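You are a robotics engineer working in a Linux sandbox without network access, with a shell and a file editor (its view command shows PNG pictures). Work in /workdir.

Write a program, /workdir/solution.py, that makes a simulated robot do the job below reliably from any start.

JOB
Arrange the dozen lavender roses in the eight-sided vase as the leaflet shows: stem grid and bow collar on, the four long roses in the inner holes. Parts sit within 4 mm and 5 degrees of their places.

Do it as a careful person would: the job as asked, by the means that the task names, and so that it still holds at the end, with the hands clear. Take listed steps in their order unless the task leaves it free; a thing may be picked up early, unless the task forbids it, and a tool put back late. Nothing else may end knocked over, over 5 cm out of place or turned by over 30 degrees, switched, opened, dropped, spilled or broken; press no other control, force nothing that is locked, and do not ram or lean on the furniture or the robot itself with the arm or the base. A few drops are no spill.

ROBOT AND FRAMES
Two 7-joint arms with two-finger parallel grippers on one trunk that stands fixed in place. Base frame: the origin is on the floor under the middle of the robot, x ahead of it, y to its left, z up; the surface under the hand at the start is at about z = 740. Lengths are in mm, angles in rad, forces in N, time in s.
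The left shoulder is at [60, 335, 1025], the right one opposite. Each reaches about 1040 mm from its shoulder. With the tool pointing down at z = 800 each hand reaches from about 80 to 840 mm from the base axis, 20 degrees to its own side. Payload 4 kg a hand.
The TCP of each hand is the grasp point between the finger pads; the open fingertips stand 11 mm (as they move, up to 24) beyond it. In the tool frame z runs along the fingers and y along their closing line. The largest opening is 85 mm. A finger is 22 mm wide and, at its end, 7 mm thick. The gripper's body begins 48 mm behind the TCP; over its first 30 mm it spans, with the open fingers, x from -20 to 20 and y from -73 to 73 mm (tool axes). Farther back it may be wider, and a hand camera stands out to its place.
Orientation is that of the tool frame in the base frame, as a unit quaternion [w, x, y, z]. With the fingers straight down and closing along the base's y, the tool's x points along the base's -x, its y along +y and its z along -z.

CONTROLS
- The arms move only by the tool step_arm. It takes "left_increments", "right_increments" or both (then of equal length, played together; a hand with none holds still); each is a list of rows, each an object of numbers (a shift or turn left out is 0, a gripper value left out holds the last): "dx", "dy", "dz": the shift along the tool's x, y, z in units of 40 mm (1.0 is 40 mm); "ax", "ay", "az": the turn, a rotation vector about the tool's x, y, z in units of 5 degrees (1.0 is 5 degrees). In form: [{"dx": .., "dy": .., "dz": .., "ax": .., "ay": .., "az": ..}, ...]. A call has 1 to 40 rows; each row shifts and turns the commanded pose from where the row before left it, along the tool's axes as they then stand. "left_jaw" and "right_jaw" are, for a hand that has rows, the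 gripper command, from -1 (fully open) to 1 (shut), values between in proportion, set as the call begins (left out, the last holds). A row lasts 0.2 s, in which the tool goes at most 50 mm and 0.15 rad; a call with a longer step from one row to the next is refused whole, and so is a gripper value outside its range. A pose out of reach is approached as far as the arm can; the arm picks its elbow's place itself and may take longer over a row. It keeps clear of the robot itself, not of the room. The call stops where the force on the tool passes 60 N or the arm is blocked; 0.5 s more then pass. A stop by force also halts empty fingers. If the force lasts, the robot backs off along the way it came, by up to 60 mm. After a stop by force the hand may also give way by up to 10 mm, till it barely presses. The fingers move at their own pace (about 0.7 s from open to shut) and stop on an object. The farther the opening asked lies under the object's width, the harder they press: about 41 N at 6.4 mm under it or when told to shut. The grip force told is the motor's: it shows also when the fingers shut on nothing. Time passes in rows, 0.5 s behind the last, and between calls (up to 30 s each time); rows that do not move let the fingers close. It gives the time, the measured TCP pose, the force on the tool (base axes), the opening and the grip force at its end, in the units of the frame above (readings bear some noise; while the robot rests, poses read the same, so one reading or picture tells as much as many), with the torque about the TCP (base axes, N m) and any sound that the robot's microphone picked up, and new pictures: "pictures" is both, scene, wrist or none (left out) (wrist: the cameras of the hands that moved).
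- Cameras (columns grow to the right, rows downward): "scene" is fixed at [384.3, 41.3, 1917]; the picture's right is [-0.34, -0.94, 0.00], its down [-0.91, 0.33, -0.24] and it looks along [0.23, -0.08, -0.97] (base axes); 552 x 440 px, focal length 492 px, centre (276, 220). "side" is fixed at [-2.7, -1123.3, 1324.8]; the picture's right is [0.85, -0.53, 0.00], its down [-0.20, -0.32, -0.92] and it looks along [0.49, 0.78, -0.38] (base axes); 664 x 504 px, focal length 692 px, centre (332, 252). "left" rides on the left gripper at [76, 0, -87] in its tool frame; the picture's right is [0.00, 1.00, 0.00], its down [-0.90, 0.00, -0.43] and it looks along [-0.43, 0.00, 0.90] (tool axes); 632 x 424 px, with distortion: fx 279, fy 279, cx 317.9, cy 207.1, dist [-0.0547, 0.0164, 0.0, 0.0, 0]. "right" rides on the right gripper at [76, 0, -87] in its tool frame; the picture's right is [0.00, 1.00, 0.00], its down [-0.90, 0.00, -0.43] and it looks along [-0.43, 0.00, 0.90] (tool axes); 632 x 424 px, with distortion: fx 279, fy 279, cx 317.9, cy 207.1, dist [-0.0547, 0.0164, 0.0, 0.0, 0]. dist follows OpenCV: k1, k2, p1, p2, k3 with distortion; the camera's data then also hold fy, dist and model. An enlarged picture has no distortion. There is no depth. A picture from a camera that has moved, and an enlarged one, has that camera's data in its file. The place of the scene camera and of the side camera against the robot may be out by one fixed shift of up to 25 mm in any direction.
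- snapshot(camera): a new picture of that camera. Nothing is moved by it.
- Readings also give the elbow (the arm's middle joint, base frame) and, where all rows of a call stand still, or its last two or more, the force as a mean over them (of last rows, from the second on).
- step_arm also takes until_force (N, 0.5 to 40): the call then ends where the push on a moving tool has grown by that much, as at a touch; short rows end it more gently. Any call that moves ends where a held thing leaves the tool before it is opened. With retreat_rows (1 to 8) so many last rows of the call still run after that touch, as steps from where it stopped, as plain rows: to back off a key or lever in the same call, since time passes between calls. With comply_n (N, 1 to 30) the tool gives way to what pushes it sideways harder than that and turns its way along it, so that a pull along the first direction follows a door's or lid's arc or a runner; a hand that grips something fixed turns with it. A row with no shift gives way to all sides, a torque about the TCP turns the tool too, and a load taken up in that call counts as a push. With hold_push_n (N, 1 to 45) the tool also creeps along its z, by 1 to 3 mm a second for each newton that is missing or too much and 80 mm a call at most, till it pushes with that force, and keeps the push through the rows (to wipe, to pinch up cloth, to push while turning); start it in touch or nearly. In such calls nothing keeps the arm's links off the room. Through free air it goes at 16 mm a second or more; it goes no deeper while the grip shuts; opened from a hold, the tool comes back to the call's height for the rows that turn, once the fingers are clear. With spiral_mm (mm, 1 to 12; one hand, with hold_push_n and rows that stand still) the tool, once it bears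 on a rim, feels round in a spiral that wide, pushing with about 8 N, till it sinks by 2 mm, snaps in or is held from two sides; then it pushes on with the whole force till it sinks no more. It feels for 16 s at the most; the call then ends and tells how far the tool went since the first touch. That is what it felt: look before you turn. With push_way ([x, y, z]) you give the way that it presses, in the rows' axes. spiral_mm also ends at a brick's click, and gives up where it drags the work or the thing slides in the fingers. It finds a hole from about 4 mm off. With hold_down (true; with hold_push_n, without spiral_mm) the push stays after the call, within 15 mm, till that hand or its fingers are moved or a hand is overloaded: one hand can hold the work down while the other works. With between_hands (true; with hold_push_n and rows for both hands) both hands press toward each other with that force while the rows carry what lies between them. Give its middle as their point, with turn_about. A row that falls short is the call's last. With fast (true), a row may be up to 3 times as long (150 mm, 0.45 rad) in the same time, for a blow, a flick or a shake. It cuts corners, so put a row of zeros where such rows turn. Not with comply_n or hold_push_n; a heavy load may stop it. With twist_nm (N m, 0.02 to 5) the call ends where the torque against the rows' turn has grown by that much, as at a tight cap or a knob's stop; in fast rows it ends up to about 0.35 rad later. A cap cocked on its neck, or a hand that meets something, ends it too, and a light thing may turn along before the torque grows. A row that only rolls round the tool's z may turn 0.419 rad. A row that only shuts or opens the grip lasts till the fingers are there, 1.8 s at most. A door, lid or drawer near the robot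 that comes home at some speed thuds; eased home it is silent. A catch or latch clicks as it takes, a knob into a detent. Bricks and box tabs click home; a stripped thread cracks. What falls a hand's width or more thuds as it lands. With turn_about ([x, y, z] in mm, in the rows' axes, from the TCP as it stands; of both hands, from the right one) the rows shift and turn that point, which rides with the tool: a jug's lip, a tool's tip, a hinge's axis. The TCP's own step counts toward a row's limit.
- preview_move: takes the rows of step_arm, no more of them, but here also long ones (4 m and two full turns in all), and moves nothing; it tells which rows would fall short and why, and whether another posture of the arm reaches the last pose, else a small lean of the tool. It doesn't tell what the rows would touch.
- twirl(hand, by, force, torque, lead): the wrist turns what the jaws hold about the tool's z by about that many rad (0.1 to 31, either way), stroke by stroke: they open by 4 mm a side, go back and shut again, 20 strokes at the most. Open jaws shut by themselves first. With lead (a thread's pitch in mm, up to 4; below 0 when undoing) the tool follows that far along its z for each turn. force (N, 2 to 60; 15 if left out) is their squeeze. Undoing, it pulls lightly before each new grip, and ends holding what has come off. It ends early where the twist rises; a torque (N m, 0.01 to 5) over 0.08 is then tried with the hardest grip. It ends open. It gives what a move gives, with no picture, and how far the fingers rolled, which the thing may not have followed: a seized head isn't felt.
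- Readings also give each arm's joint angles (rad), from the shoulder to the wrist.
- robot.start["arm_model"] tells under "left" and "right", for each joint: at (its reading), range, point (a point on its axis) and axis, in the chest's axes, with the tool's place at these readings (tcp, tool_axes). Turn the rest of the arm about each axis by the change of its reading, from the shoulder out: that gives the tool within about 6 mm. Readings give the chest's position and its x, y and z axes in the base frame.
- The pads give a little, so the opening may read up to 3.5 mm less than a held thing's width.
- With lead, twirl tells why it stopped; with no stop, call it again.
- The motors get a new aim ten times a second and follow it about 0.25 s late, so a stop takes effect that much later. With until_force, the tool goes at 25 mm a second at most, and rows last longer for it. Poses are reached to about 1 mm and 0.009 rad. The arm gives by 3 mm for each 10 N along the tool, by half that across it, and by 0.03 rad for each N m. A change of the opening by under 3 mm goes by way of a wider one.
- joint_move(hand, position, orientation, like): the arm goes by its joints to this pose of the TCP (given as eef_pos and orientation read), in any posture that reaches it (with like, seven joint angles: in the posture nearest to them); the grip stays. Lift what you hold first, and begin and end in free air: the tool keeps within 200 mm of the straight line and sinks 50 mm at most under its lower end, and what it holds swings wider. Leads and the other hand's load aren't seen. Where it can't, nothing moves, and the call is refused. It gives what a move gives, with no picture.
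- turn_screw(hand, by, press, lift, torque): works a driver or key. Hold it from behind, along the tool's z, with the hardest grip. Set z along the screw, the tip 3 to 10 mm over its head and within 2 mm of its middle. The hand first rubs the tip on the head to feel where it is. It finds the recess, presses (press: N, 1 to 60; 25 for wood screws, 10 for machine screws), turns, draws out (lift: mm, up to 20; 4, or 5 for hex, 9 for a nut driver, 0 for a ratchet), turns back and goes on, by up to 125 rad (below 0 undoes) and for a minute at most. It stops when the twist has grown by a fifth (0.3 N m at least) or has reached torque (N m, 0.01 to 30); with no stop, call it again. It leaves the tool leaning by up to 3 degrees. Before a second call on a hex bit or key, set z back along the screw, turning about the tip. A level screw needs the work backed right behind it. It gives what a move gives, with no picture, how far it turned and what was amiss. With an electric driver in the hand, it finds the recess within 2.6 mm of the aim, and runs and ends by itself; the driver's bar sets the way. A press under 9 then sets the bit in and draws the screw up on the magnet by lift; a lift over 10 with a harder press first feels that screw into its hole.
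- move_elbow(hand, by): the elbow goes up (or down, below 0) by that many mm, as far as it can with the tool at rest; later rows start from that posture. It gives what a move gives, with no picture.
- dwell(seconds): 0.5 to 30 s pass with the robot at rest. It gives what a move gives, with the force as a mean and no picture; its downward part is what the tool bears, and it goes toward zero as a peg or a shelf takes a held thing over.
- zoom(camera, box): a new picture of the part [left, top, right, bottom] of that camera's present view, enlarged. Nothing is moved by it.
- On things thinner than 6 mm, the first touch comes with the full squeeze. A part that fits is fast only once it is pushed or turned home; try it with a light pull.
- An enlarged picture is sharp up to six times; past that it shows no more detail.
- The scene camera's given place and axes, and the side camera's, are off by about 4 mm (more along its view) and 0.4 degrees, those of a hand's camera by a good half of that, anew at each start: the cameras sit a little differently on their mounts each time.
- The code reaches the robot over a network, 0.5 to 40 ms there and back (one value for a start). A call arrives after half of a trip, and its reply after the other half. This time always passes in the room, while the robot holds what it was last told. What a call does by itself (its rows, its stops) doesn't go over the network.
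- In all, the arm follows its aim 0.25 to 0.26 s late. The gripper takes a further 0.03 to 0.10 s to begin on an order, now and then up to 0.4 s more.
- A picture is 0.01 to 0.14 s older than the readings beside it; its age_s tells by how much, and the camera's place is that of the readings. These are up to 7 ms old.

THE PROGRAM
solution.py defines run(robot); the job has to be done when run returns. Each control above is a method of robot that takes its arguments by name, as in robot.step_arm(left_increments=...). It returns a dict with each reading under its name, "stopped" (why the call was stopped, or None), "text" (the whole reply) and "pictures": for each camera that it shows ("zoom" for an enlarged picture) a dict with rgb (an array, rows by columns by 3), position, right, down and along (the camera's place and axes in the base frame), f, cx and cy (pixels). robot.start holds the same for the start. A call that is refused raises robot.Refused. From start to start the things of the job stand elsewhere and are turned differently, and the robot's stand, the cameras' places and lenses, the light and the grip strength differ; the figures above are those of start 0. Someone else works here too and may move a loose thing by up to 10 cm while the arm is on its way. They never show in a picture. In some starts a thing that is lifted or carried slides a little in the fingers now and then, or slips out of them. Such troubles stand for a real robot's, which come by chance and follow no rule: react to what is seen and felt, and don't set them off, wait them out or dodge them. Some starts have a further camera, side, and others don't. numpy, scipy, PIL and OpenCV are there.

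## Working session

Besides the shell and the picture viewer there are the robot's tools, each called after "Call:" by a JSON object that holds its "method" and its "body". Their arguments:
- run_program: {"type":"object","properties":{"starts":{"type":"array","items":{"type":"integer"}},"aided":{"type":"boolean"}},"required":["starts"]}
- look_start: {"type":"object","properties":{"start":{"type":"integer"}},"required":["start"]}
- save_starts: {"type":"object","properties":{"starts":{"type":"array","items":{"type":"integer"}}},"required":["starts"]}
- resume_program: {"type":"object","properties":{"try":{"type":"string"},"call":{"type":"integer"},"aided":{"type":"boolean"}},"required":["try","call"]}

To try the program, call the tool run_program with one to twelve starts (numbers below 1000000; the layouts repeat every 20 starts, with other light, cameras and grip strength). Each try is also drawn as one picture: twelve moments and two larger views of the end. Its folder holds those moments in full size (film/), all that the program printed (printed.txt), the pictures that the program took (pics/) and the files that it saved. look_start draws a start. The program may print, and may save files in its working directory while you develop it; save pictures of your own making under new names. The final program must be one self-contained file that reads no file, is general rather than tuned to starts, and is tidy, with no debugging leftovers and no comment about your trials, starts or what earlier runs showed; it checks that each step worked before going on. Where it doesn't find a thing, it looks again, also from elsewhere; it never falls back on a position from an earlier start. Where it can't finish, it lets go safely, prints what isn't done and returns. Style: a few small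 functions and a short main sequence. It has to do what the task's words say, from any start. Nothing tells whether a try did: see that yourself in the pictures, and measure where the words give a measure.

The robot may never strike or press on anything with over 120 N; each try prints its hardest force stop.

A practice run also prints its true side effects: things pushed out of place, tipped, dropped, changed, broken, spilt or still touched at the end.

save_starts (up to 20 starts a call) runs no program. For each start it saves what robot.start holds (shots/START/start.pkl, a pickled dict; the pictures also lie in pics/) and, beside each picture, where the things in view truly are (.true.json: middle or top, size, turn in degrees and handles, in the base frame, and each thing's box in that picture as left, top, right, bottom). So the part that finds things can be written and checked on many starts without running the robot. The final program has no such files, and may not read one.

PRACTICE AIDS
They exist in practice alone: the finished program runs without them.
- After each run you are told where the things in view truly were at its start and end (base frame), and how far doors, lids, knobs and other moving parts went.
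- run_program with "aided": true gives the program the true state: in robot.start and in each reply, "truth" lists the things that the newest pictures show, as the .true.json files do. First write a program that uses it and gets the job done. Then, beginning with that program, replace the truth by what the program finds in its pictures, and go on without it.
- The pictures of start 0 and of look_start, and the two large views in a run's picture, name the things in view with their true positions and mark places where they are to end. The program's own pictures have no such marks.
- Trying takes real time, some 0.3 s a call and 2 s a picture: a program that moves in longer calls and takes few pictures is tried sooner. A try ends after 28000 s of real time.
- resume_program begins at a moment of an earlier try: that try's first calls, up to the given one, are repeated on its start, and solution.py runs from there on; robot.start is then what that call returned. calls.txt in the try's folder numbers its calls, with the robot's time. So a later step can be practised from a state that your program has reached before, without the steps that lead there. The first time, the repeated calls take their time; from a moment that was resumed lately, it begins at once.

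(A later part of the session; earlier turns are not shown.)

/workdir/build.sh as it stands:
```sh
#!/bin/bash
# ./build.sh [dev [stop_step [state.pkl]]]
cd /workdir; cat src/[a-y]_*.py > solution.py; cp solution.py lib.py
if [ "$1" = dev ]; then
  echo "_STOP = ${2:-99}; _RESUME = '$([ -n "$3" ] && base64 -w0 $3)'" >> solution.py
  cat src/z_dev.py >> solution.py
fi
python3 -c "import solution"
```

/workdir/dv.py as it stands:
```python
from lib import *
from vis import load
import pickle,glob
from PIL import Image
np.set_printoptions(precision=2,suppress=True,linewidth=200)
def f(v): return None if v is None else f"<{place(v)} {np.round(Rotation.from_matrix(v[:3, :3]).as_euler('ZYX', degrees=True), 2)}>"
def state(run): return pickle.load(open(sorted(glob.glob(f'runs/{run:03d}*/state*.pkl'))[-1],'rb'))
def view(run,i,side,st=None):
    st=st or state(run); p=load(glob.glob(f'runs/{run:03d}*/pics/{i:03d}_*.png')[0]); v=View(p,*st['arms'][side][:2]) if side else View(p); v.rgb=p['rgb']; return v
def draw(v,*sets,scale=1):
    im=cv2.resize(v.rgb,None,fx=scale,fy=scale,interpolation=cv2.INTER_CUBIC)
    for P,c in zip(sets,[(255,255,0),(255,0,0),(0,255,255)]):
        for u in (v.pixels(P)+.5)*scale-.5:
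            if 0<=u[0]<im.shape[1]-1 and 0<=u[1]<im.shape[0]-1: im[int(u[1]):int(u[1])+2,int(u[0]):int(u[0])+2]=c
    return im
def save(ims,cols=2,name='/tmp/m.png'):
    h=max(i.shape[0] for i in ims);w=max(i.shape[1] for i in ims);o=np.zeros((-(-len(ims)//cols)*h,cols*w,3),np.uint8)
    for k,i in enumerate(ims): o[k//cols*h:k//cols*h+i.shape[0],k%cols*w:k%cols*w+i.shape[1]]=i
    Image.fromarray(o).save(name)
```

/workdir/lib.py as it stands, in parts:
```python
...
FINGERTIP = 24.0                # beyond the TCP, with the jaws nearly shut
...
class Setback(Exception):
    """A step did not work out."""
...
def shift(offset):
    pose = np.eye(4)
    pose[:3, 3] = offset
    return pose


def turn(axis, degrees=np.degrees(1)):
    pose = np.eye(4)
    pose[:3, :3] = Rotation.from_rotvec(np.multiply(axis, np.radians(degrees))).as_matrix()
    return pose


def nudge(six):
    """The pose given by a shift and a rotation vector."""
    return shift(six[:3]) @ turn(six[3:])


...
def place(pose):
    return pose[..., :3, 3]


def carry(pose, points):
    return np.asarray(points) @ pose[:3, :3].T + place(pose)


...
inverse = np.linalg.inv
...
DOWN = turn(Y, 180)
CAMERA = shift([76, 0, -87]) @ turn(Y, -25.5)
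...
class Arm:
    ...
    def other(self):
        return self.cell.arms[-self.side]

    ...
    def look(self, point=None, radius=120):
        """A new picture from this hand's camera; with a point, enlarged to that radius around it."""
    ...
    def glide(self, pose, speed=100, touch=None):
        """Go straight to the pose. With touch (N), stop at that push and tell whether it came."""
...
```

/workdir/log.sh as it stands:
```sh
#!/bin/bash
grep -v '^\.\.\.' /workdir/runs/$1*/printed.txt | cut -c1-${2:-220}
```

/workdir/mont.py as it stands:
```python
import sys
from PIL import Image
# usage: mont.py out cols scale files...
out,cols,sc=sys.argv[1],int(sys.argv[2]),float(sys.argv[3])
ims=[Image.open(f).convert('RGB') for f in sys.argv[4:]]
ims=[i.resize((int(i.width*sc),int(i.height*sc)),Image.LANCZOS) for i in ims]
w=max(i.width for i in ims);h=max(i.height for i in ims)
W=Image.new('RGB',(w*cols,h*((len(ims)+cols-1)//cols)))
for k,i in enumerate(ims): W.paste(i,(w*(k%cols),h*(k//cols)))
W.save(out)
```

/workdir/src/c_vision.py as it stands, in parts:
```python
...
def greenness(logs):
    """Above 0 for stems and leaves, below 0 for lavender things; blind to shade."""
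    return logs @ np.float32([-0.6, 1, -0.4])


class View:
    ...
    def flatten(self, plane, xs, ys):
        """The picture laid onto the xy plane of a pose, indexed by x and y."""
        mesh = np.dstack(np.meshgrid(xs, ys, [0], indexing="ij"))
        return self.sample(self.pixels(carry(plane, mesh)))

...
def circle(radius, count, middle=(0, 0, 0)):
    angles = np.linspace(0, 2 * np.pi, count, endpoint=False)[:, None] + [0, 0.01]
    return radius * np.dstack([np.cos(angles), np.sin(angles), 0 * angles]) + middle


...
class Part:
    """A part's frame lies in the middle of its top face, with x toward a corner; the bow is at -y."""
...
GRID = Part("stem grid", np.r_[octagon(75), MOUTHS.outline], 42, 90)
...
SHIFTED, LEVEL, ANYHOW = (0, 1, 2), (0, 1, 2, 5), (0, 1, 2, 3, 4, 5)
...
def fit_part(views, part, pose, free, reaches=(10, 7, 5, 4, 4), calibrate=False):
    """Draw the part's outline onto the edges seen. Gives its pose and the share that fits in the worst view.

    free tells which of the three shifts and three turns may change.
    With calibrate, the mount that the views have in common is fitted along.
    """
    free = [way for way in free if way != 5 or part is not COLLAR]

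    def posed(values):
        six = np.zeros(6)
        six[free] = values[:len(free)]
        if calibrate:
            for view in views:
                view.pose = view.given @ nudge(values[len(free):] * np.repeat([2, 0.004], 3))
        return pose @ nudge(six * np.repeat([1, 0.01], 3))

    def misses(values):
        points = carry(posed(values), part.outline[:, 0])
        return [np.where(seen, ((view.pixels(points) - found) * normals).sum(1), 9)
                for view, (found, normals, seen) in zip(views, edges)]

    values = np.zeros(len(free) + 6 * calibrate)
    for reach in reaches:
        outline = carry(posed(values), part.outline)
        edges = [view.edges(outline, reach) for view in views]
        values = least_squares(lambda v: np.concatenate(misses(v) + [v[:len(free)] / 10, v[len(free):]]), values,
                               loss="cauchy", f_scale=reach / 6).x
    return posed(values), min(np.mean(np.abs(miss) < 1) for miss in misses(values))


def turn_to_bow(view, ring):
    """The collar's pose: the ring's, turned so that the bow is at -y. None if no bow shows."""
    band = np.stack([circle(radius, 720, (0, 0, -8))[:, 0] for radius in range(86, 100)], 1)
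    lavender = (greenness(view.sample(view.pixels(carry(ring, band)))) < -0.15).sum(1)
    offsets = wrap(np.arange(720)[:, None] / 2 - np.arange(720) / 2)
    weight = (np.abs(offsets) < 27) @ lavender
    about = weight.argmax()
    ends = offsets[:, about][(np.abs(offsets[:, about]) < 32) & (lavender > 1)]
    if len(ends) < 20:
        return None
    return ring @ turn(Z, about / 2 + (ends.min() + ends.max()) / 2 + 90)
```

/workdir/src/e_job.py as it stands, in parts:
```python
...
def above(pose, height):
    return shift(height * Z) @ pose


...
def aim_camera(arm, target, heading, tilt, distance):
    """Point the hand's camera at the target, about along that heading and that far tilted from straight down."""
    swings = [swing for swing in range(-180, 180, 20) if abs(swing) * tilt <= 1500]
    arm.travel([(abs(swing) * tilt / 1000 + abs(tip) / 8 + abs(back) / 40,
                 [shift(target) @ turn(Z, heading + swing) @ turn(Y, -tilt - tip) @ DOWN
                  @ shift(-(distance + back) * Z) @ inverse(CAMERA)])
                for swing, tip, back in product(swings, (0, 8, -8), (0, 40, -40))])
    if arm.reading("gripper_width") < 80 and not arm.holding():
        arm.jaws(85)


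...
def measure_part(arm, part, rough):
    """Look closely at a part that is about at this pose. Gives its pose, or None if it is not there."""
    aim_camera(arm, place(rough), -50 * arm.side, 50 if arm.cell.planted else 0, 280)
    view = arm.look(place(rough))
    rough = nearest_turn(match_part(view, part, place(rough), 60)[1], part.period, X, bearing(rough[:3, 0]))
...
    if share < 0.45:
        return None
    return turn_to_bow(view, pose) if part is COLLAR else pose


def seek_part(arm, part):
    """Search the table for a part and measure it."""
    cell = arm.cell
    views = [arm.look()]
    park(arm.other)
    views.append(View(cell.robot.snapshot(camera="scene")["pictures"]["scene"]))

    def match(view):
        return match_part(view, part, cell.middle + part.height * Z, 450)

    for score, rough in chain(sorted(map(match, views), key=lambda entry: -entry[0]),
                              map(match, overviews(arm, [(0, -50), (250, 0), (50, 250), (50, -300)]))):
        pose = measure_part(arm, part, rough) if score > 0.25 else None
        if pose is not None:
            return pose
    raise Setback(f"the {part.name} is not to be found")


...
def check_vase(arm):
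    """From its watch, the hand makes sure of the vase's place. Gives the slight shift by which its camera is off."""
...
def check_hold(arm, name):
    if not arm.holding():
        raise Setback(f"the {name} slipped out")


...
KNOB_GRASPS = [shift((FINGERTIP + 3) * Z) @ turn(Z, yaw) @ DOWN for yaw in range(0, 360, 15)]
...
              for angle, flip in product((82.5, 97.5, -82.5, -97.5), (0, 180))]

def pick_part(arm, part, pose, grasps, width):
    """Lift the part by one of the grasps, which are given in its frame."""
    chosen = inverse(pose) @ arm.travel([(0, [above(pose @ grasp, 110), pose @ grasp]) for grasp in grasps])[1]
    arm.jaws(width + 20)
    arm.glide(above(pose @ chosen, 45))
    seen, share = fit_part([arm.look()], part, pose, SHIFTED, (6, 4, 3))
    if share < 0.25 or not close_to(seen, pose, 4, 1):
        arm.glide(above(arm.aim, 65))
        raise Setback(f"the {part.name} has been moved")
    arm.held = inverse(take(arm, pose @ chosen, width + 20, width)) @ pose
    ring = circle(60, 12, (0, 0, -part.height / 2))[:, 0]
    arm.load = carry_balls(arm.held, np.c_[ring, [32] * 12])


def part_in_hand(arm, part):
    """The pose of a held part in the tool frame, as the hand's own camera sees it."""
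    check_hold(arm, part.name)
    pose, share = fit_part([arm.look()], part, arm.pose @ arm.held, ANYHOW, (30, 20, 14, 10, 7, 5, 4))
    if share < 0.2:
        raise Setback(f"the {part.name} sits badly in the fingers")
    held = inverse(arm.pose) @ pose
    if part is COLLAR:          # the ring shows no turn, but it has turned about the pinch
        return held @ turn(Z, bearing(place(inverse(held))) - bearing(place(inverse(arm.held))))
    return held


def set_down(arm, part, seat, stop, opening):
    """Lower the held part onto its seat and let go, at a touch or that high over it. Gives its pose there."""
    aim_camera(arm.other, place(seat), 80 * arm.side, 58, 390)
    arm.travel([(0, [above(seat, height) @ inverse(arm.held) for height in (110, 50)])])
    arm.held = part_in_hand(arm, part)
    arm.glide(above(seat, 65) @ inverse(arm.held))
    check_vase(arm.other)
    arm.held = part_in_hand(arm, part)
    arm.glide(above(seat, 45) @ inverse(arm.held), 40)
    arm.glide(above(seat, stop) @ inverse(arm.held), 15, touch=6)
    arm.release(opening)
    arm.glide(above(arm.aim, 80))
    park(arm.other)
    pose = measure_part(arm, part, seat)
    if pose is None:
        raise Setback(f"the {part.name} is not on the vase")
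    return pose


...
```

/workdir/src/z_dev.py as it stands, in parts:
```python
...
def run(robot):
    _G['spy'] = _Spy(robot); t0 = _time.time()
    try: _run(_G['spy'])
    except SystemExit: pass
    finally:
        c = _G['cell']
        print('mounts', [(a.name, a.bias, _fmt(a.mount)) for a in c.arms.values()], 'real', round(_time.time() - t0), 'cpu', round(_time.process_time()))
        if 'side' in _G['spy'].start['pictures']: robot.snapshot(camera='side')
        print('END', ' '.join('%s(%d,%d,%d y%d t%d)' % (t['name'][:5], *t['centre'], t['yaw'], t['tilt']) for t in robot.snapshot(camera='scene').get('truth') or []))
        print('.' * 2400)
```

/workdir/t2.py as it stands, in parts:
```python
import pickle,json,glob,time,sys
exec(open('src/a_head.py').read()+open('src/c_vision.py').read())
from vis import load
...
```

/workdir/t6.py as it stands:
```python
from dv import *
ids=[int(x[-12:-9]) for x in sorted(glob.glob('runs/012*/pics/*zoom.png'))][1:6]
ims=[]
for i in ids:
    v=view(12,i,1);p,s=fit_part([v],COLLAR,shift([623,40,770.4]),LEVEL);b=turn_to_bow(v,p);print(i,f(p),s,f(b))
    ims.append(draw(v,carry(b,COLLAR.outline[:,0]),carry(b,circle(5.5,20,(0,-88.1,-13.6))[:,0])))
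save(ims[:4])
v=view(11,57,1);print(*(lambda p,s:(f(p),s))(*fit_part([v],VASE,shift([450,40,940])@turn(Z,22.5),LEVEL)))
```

View /tmp/m.png

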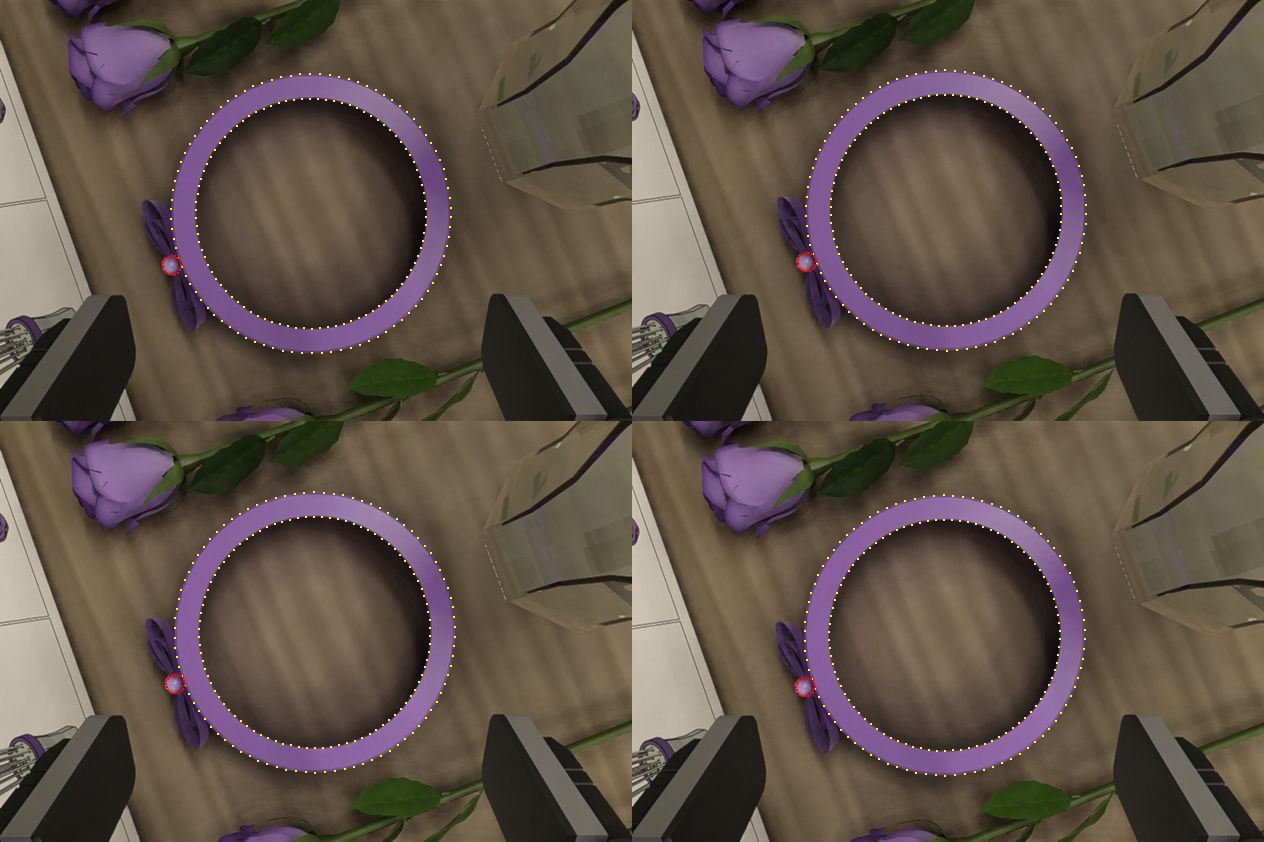

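```bash
cd /workdir && python3 - <<'E'
p='src/c_vision.py';s=open(p).read()
a=s.index("    band = np.stack([circle(radius, 720")
s=s[:a]+'''    poses = [ring @ turn(Z, yaw) for yaw in np.arange(0, 360, 0.5)]
    along = np.arange(-48, 49)
    colours = np.array([view.flatten(pose @ shift(-11 * Z), along, [-88, -89, -90]).mean(1) for pose in poses])
    lavender, light, out = greenness(colours) < -0.1, np.nan_to_num(colours.mean(2)), np.abs(along)
    loops = lavender[:, out < 35].mean(1) - 0.3 * lavender[:, out > 42].mean(1)
    knot = light[:, out < 4].mean(1) - light[:, (out > 6) & (out < 12)].mean(1)
    best = (loops * (1 + np.tanh(knot))).argmax()
    return poses[best] if loops[best] > 0.5 else None


'''
open(p,'w').write(s)
E
./build.sh dev 4 runs/011*/state02_73.pkl; python3 t6.py
```

```text
106 <[622.7   39.9  770.22] [0. 0. 0.]> 0.9166666666666666 <[622.7   39.9  770.22] [90.  0.  0.]>
111 <[623.04  39.61 770.27] [0. 0. 0.]> 0.8833333333333333 <[623.04  39.61 770.27] [90.  0.  0.]>
115 <[622.61  40.02 770.03] [0. 0. 0.]> 0.8944444444444445 <[622.61  40.02 770.03] [90.  0.  0.]>
120 <[622.61  39.79 770.11] [0. 0. 0.]> 0.9166666666666666 <[622.61  39.79 770.11] [90.5  0.   0. ]>
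124 <[622.58  39.63 770.15] [0. 0. 0.]> 0.9 <[622.58  39.63 770.15] [90.  0.  0.]>
<[450.1   39.46 938.99] [22.55  0.    0.  ]> 0.7857142857142857
```

Call:
{"method": "resume_program", "body": {"try": "011_start5", "call": 73, "aided": true}}

```text
start 5: the program crashed; ended at 257 s after 74 calls; force stops 0; side effects: dz collar is still touched; picture: runs/013_start5/film.png
truly, at the start (base frame, mm): eight-sided vase middle [450.0, 40.0, 840.0], turned -67.0 degrees; stem grid middle [292.0, 40.0, 774.0], turned -67.0 degrees; bow collar middle [630.0, 40.0, 755.0], turned 90.0 degrees; long lavender rose middle [596.0, 412.0, 754.0], turned 180.0 degrees; long lavender rose middle [596.0, 323.0, 754.0], turned 180.0 degrees; long lavender rose middle [596.0, -243.0, 754.0], turned 180.0 degrees; long lavender rose middle [596.0, -332.0, 754.0], turned 180.0 degrees; short lavender rose middle [474.0, 368.0, 754.0], turned 0.0 degrees; short lavender rose middle [474.0, 278.0, 754.0], turned 0.0 degrees; short lavender rose middle [474.0, 218.0, 754.0], turned 0.0 degrees; short lavender rose middle [474.0, 158.0, 754.0], turned 0.0 degrees; short lavender rose middle [474.0, -78.0, 754.0], turned 0.0 degrees; short lavender rose middle [474.0, -138.0, 754.0], turned 0.0 degrees; short lavender rose middle [474.0, -198.0, 754.0], turned 0.0 degrees; short lavender rose middle [474.0, -288.0, 754.0], turned 0.0 degrees
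truly, at the end (base frame, mm): eight-sided vase middle [450.0, 40.0, 840.0], turned -68.0 degrees; stem grid middle [450.0, 39.0, 938.0], turned -68.0 degrees; bow collar middle [445.0, 434.0, 1092.0], turned 146.0 degrees; long lavender rose middle [596.0, 412.0, 754.0], turned 180.0 degrees; long lavender rose middle [596.0, 323.0, 754.0], turned 180.0 degrees; long lavender rose middle [596.0, -243.0, 754.0], turned 180.0 degrees; long lavender rose middle [596.0, -332.0, 754.0], turned 180.0 degrees; short lavender rose middle [474.0, 368.0, 754.0], turned 0.0 degrees; short lavender rose middle [474.0, 278.0, 754.0], turned 0.0 degrees; short lavender rose middle [474.0, 218.0, 754.0], turned 0.0 degrees; short lavender rose middle [474.0, 163.0, 754.0], turned 1.0 degrees; short lavender rose middle [474.0, -78.0, 754.0], turned 0.0 degrees; short lavender rose middle [474.0, -138.0, 754.0], turned 0.0 degrees; short lavender rose middle [474.0, -198.0, 754.0], turned 0.0 degrees; short lavender rose middle [474.0, -288.0, 754.0], turned 0.0 degrees; ribbon dispenser leaflet middle [380.0, 696.0, 853.0], turned -180.0 degrees
.............................................................................................................................................................................................................................................................................................................................................................................................................................................................................................................................................................................................................................................................................................................................................................................................................................................................................................................................................................................................................................................................................................................................................................................................................................................................................................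..................................
Traceback (most recent call last):
  File "solution.py", line 1007, in run
    try: _run(_G['spy'])
         ~~~~^^^^^^^^^^^
  File "solution.py", line 923, in run
    persist(step, cell)
    ~~~~~~~^^^^^^^^^^^^
  File "solution.py", line 983, in persist
    r = _persist(g, c, *a, **k); _G['done'] += 1
  File "solution.py", line 914, in persist
    raise trouble
  File "solution.py", line 911, in persist
    return step(cell)
  File "solution.py", line 981, in g
    try: return step(c)
                ~~~~^^^
  File "solution.py", line 783, in fit_collar
    if not close_to(set_down(arm, COLLAR, seat, 8, 26), seat, 3.5, 4):
                    ~~~~~~~~^^^^^^^^^^^^^^^^^^^^^^^^^^
  File "solution.py", line 752, in set_down
    check_vase(arm.other)
    ~~~~~~~~~~^^^^^^^^^^^
  File "solution.py", line 952, in g
    try: r = f(*a, **k)
             ~^^^^^^^^^
  File "solution.py", line 691, in check_vase
    raise Setback("the vase has been moved")
<run_path>.Setback: the vase has been moved
```

```bash
cd /workdir && ./log.sh 013 | grep -v '^  *\(File\|~\)'; ls runs/013*
```

```text
 match_part  vase 350 -> (0.28 <[645.5 -85.1 940. ] [18.  0.  0.]>)
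 match_part  vase 350 -> (0.38 <[ 503.5 -163.1  940. ] [24.  0.  0.]>)
      TRUE eight(450,40,840 y-68 t0) stem (450,39,938 y-68 t0) bow c(630,40,755 y90 t0) long (596,412,754 y180 t88) long (596,323,754 y180 t88) long (596,-243,754 y180 t88) long (596,-332,754 y180 t88) short(474,368,754 
===== 118/77 step 2 fit_collar <[449.9  39.  945.8] [22.3 -0.1  0. ]>
118/79 match_part  bow collar 450 -> (0.24 <[625.2  40.2 770.4] [0. 0. 0.]>)
118/79 match_part  bow collar 450 -> (0.21 <[505.2 462.2 770.4] [0. 0. 0.]>)
125/83 match_part  bow collar 450 -> (0.50 <[623.2  40.2 770.4] [0. 0. 0.]>)
127/85 match_part  bow collar 60 -> (0.78 <[623.2  40.2 770.4] [0. 0. 0.]>)
      TRUE rose (864,26,873 y-90 t0)
127/85 fit_part  bow collar -> (<[622.6  39.7 769.7] [0. 0. 0.]> 0.91)
127/85 turn_to_bow  -> <[622.6  39.7 769.7] [90.5  0.   0. ]>
137/90 fit_part  bow collar -> (<[622.7  39.6 770.7] [90.5  0.   0. ]> 0.82)
    139/91 glide touch False [631.6 112.4 778.6] left [ 0.1  0.2 -0.2] F [-0.6 -0.3 -0.8] w 35.0
143/94 take left 34.50 14.50 -> <[631.7 112.5 778.9] [ -7.2   0.1 180. ]>
      TRUE bow c(632,40,887 y92 t1) short(474,163,754 y1 t87)
154/99 fit_part  bow collar -> (<[ 448.2   36.3 1062.1] [-67.5  -5.4   1.1]> 0.27)
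      TRUE bow c(442,37,1048 y-65 t3)
154/99 part_in_hand left bow collar -> <[ 2.2 71.5  5.4] [ -99.4    5.4 -179. ]>
156/101 fit_part  grid on the vase -> (<[449.3  38.5 946.4] [22.3 -0.1  0. ]> 0.28)
      TRUE bow c(442,40,999 y-67 t9)
164/106 match_part  grid on the vase 450 -> (0.17 <[ 545.2 -179.8  946. ] [33.  0.  0.]>)
      TRUE bow c(445,436,1090 y146 t3) ribbo(380,696,853 y-180 t0)
164/106 match_part  grid on the vase 450 -> (0.64 <[449.2  26.2 946. ] [21.  0.  0.]>)
173/109 match_part  grid on the vase 60 -> (0.60 <[449.2  38.2 946. ] [21.  0.  0.]>)
173/109 fit_part  grid on the vase -> (<[449.5  38.6 945.7] [22.3  0.   0. ]> 1.00)
173/109 check_vase SETBACK the vase has been moved
173/109 !!!!! SETBACK the vase has been moved
193/116 fit_part  bow collar -> (<[ 449.2   37.4 1062. ] [-67.6  -1.    2.7]> 0.24)
      TRUE bow c(443,40,1045 y-66 t9)
193/116 part_in_hand left bow collar -> <[ 2.5 71.   2.2] [ -99.4    6.4 -176.6]>
194/118 fit_part  grid on the vase -> (<[449.9  40.2 945.3] [22.3  0.   0. ]> 0.29)
204/123 match_part  grid on the vase 450 -> (0.16 <[449.2  38.2 946. ] [21.  0.  0.]>)
204/123 match_part  grid on the vase 450 -> (0.64 <[449.2  26.2 946. ] [21.  0.  0.]>)
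216/127 match_part  grid on the vase 60 -> (0.60 <[449.2  38.2 946. ] [21.  0.  0.]>)
216/127 fit_part  grid on the vase -> (<[449.1  38.8 945.3] [22.3  0.   0. ]> 0.99)
216/127 check_vase SETBACK the vase has been moved
216/127 !!!!! SETBACK the vase has been moved
234/134 fit_part  bow collar -> (<[ 449.4   34.3 1063.2] [-67.9  -1.1  -0.6]> 0.21)
      TRUE bow c(442,42,1042 y-67 t10)
234/134 part_in_hand left bow collar -> <[ 3.5 66.8 -3.9] [-100.     7.6 -177.1]>
236/136 fit_part  grid on the vase -> (<[449.4  38.8 946. ] [22.3  0.   0. ]> 0.26)
      TRUE bow c(441,47,992 y-67 t11)
245/141 match_part  grid on the vase 450 -> (0.15 <[513.2  30.2 946. ] [69.  0.  0.]>)
245/141 match_part  grid on the vase 450 -> (0.64 <[449.2  26.2 946. ] [21.  0.  0.]>)
257/145 match_part  grid on the vase 60 -> (0.60 <[449.2  38.2 946. ] [21.  0.  0.]>)
257/145 fit_part  grid on the vase -> (<[449.2  38.9 945.8] [22.3  0.   0. ]> 0.99)
257/145 check_vase SETBACK the vase has been moved
257/145 !!!!! SETBACK the vase has been moved
mounts [('left', array([-0.8, -1.4, -1. ]), '<[2.2 0.  3.7] [0.1 0.  0.3]>'), ('right', array([ 0. ,  0. , -0.6]), '<[1.3 1.1 0.3] [-0.  -0.1 -0.1]>')] real 175 cpu 13
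END eight(450,40,840 y-68 t0) stem (450,39,938 y-68 t0) bow c(445,434,1092 y146 t6) long (596,412,754 y180 t88) long (596,323,754 y180 t88) long (596,-243,754 y180 t88) long (596,-332,754 y180 t88) short(474,368,754 y0 t
Traceback (most recent call last):
<run_path>.Setback: the vase has been moved
calls.txt
film
film.png
pics
printed.txt
solution.py
state02_77.pkl
```

```bash
cd /workdir && cat > log.sh <<'E'
#!/bin/bash
grep -v -e '^\.\.\.' -e '^  *\(File\|~\)' -e 'vase 350' /workdir/runs/$1*/printed.txt | cut -c1-${2:-200}
E
python3 - <<'E'
p='/workdir/src/z_dev.py';s=open(p).read()
s=s.replace("    except SystemExit: pass\n","    except SystemExit: pass\n    except Setback as e: print('GAVE UP', e)\n")
open(p,'w').write(s)
E
ls runs/013*/pics/*.png | xargs -n1 basename | tr '\n' ' '; python3 mont.py /tmp/m.png 2 1 $(ls runs/013*/pics/*.png | grep -v -e scene -e side | tail -n +6 | head -6)
```

```text
094_zoom.png 095_scene.png 096_right.png 097_left.png 098_side.png 099_left.png 100_scene.png 105_left.png 107_zoom.png 113_left.png 124_left.png 126_zoom.png 127_right.png 132_scene.png 136_zoom.png 144_left.png 147_zoom.png 148_right.png 152_scene.png 157_zoom.png 165_left.png 167_zoom.png 168_right.png 173_scene.png 177_zoom.png 178_side.png 179_scene.png 
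```

View /tmp/m.png

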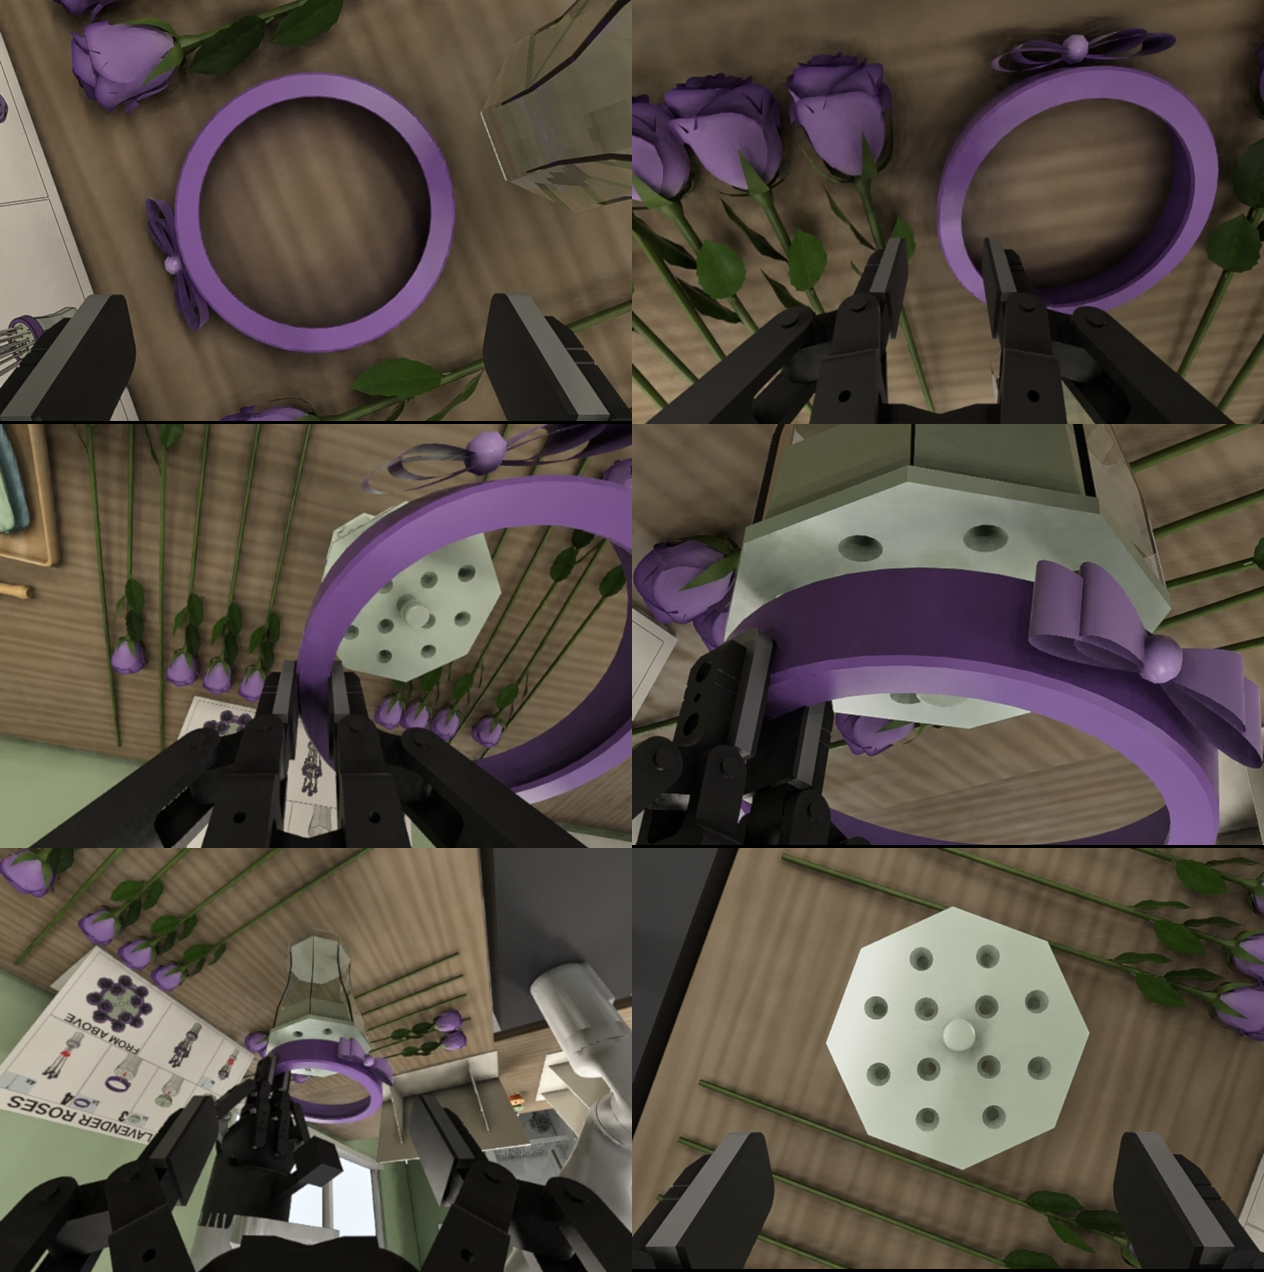

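```bash
cd /workdir && cat > t6.py <<'E'
from dv import *
ims=[]
held=inverse(shift([631.7,112.5,778.9])@turn(Z,-7.2)@turn(X,180))@shift([622.6,39.7,770.2])@turn(Z,90.2)
for i in (124,144):
    v=view(13,i,1);tool=shift(state(13)['arms'][1][0])@v.given@inverse(CAMERA)
    e=tool@held
    for r in ((30,20,14,10,7,5,4),(14,10,7,5,4)):
        p,s=fit_part([v],COLLAR,e,ANYHOW,r);print(i,f(e),f(p),s)
        ims.append(draw(v,carry(p,COLLAR.outline[:,0]),carry(e,COLLAR.outline[:,0]),carry(e,circle(5.5,20,(0,-88.1,-13.6))[:,0])))
save(ims[:4])
E
python3 t6.py
```

```text
124 <[ 516.02  -46.92 1079.69] [-157.58   28.58  -22.06]> <[ 523.27  -43.04 1071.32] [-157.62   28.66  -20.2 ]> 0.17222222222222222
124 <[ 516.02  -46.92 1079.69] [-157.58   28.58  -22.06]> <[ 520.89  -45.18 1076.68] [-158.69   31.13  -19.27]> 0.15
144 <[ 515.24  -48.16 1065.85] [-162.18   27.48  -28.14]> <[ 512.81  -48.54 1063.59] [-161.16   25.83  -29.63]> 0.18888888888888888
144 <[ 515.24  -48.16 1065.85] [-162.18   27.48  -28.14]> <[ 511.74  -49.66 1068.11] [-163.48   29.49  -30.96]> 0.17777777777777778
```

View /tmp/m.png

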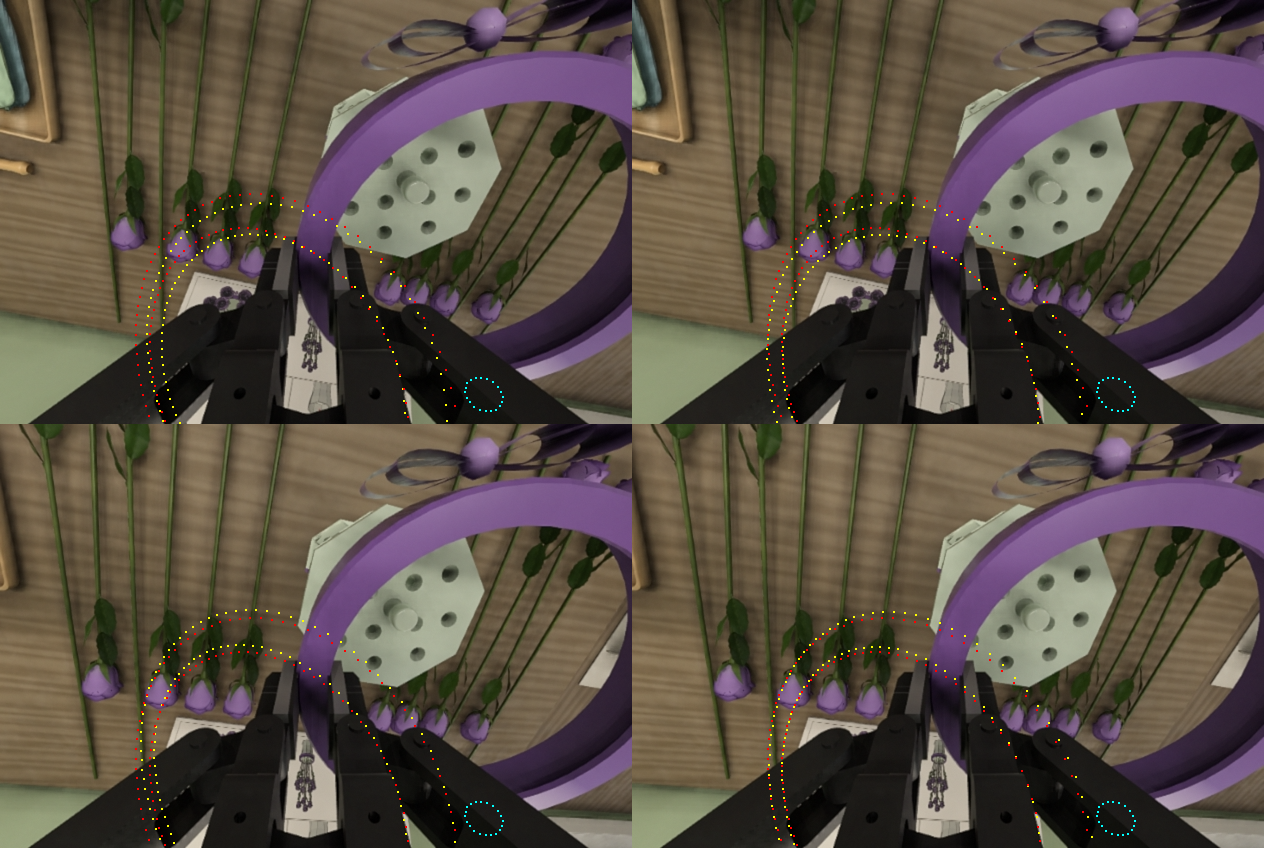

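```bash
cd /workdir && sed -i 's/^CAMERA = .*/CAMERA = shift([76, 0, -87]) @ turn(Y, -25.5) @ turn(Z, 90)/' src/b_arm.py && sed -i 's/turn(Y, -tilt - tip) @ DOWN$/turn(Y, -tilt - tip) @ DOWN @ turn(Z, 90)/' src/e_job.py && ./build.sh && python3 t6.py
```

```text
124 <[ 450.09   39.79 1059.85] [-67.77   0.02   0.09]> <[ 447.65   36.57 1063.52] [-67.8   -3.4    0.83]> 0.24444444444444444
124 <[ 450.09   39.79 1059.85] [-67.77   0.02   0.09]> <[ 447.4    38.13 1061.46] [-67.77   2.7    0.11]> 0.46111111111111114
144 <[ 451.28   41.72 1056.45] [-69.56   5.4   -0.89]> <[ 448.93   40.05 1055.67] [-69.58   6.53  -1.11]> 0.4
144 <[ 451.28   41.72 1056.45] [-69.56   5.4   -0.89]> <[ 448.94   40.09 1055.58] [-69.58   6.5   -1.02]> 0.40555555555555556
```

View /tmp/m.png

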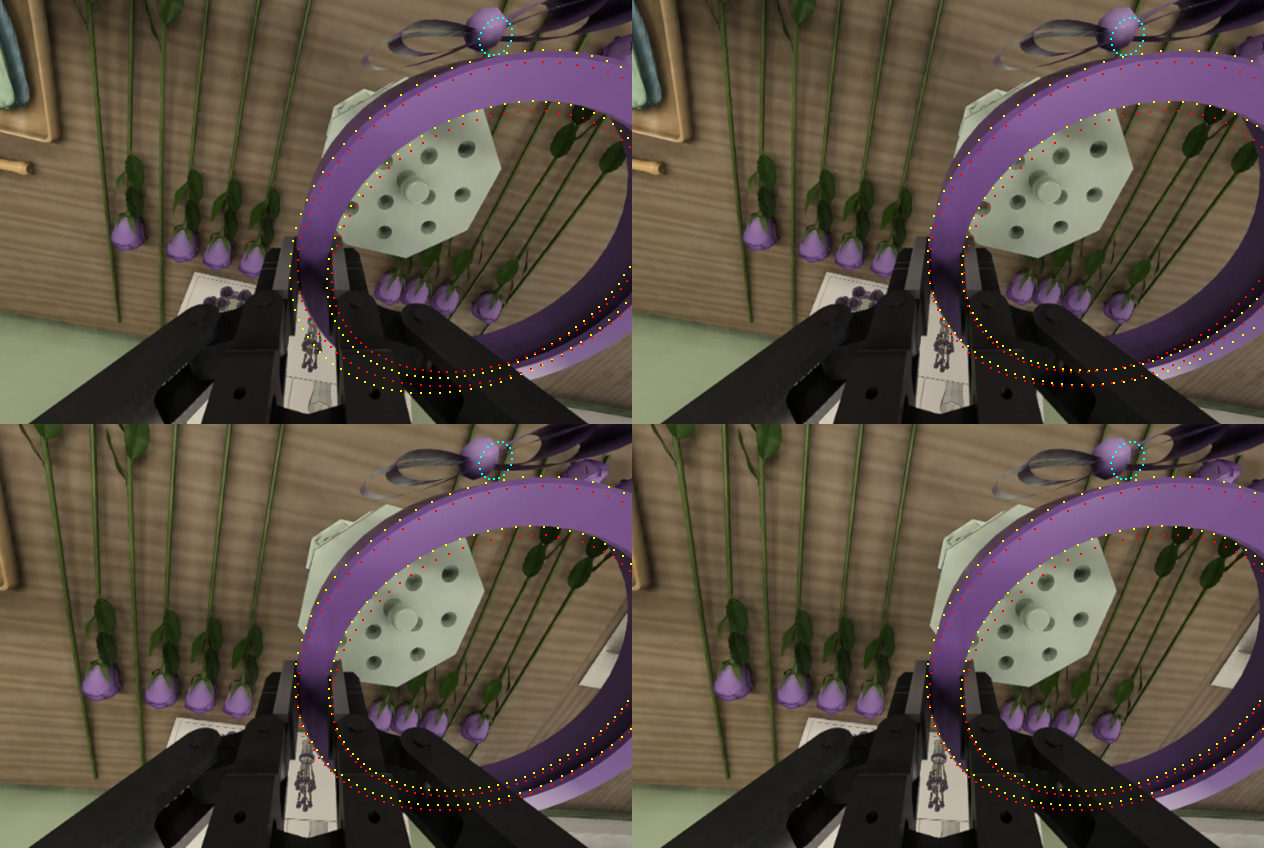

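```bash
cd /workdir && python3 - <<'E'
p='src/c_vision.py';s=open(p).read()
s=s.replace('''    free = [way for way in free if way != 5 or part is not COLLAR]

''','')
s=s.replace("six[free]","six[list(free)]")
s=s.replace('''COLLAR = Part("bow collar", np.r_[circle(65.2, 90), circle(79.5, 90, (0, 0, -1.2))], 30.4, 1)''','''KNOT = circle(5.5, 24, (0, -88.1, -13.6))
COLLAR = Part("bow collar", np.r_[circle(65.2, 90), circle(79.5, 90, (0, 0, -1.2)), KNOT], 30.4, 1)''')
open(p,'w').write(s)
p='src/e_job.py';s=open(p).read()
a=s.index("    pose, share = fit_part([view], part, rough, LEVEL)");b=s.index("def seek_part")
s=s[:a]+'''    pose, share = fit_part([view], part, turn_to_bow(view, rough) if part is COLLAR else rough, LEVEL)
    return pose if share > 0.45 else None


'''+s[b:]
a=s.index("def part_in_hand");b=s.index("def set_down")
s=s[:a]+'''def part_in_hand(arm, part):
    """The pose of a held part in the tool frame, as the cameras of both hands see it."""
    check_hold(arm, part.name)
    views = [arm.look(), arm.other.look(place(arm.pose @ arm.held))]
    slides = np.linspace(0, 1.5, 30)[:, None] * arm.random.normal(0, [3, 1, 3, 0.04, 0.07, 0.05], (30, 6))
    pose, share = max((fit_part(views, part, arm.pose @ nudge(slide) @ arm.held, ANYHOW) for slide in slides),
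                      key=lambda entry: entry[1])
    if share < 0.25:
        raise Setback(f"the {part.name} sits badly in the fingers")
    return inverse(arm.pose) @ pose


'''+s[b:]
s=s.replace('''for height in (110, 50)])])
    arm.held = part_in_hand(arm, part)
    arm.glide(above(seat, 65) @ inverse(arm.held))
    check_vase(arm.other)
    arm.held = part_in_hand(arm, part)
    arm.glide(above(seat, 45) @ inverse(arm.held), 40)''','''for height in (120, 50)])])
    check_vase(arm.other)
    arm.held = part_in_hand(arm, part)
    arm.glide(above(seat, 45) @ inverse(arm.held), 60)''')
s=s.replace('''RIM_GRASPS = [turn(Z, angle) @ shift([0, 73, FINGERTIP - 15]) @ turn(Z, flip) @ DOWN
              for angle, flip in product((82.5, 97.5, -82.5, -97.5), (0, 180))]''','''RIM_GRASPS = [turn(Z, angle) @ shift([0, 73, FINGERTIP - 15]) @ turn(Z, 180 * (angle < 0)) @ DOWN
              for angle in (82.5, 97.5, -82.5, -97.5)]      # with the camera over the bow''')
s=s.replace("width + 20","width + 12")
open(p,'w').write(s)
p='src/c_vision.py';s=open(p).read()
s=s.replace('''    best = (loops * (1 + np.tanh(knot))).argmax()
    return poses[best] if loops[best] > 0.5 else None''','''    return poses[(loops * (1 + np.tanh(knot))).argmax()]''').replace(" None if no bow shows.","")
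open(p,'w').write(s)
E
./build.sh dev 4 runs/011*/state02_73.pkl; python3 -c "
from lib import *
for g in RIM_GRASPS: print(g[:3,0].round(2))"
```

```text
[-0.13 -0.99 -0.  ]
[ 0.13 -0.99 -0.  ]
[ 0.13 -0.99 -0.  ]
[-0.13 -0.99 -0.  ]
```

Call:
{"method": "resume_program", "body": {"try": "011_start5", "call": 73, "aided": true}}

```text
start 5: the program ran to its end; ended at 221 s after 69 calls; force stops 0; side effects: none; picture: runs/014_start5/film.png
truly, at the start (base frame, mm): eight-sided vase middle [450.0, 40.0, 840.0], turned -67.0 degrees; stem grid middle [292.0, 40.0, 774.0], turned -67.0 degrees; bow collar middle [630.0, 40.0, 755.0], turned 90.0 degrees; long lavender rose middle [596.0, 412.0, 754.0], turned 180.0 degrees; long lavender rose middle [596.0, 323.0, 754.0], turned 180.0 degrees; long lavender rose middle [596.0, -243.0, 754.0], turned 180.0 degrees; long lavender rose middle [596.0, -332.0, 754.0], turned 180.0 degrees; short lavender rose middle [474.0, 368.0, 754.0], turned 0.0 degrees; short lavender rose middle [474.0, 278.0, 754.0], turned 0.0 degrees; short lavender rose middle [474.0, 218.0, 754.0], turned 0.0 degrees; short lavender rose middle [474.0, 158.0, 754.0], turned 0.0 degrees; short lavender rose middle [474.0, -78.0, 754.0], turned 0.0 degrees; short lavender rose middle [474.0, -138.0, 754.0], turned 0.0 degrees; short lavender rose middle [474.0, -198.0, 754.0], turned 0.0 degrees; short lavender rose middle [474.0, -288.0, 754.0], turned 0.0 degrees
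truly, at the end (base frame, mm): eight-sided vase middle [450.0, 40.0, 840.0], turned -68.0 degrees; stem grid middle [450.0, 39.0, 938.0], turned -68.0 degrees; bow collar middle [446.0, 37.0, 933.0], turned -67.0 degrees; long lavender rose middle [596.0, 412.0, 754.0], turned 180.0 degrees; long lavender rose middle [596.0, 323.0, 754.0], turned 180.0 degrees; long lavender rose middle [596.0, -243.0, 754.0], turned 180.0 degrees; long lavender rose middle [596.0, -332.0, 754.0], turned 180.0 degrees; short lavender rose middle [474.0, 368.0, 754.0], turned 0.0 degrees; short lavender rose middle [474.0, 278.0, 754.0], turned 0.0 degrees; short lavender rose middle [474.0, 218.0, 754.0], turned 0.0 degrees; short lavender rose middle [474.0, 160.0, 754.0], turned 0.0 degrees; short lavender rose middle [474.0, -78.0, 754.0], turned 0.0 degrees; short lavender rose middle [474.0, -138.0, 754.0], turned 0.0 degrees; short lavender rose middle [474.0, -198.0, 754.0], turned 0.0 degrees; short lavender rose middle [474.0, -288.0, 754.0], turned 0.0 degrees; rose vase leaflet middle [864.0, 26.0, 873.0], turned -90.0 degrees
4,-138,754 y0 t87) short(474,-198,754 y0 t87) short(474,-288,754 y0 t87) rose (864,26,873 y-90 t0)
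................................................................................................................................................................................................................................................................................................................................................................................................................................................................................................................................................................................................................................................................................................................................................................................................................................................................................................................................................................................................................................................................................................................................................................................................................................................................................................................................................................................................................................................................................................................................................................................................................................................................................................................................................................................................................................................................................................................................................................................................................................................................................................................................................................................................................................................................................................................................................................................................................................................................................................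
```

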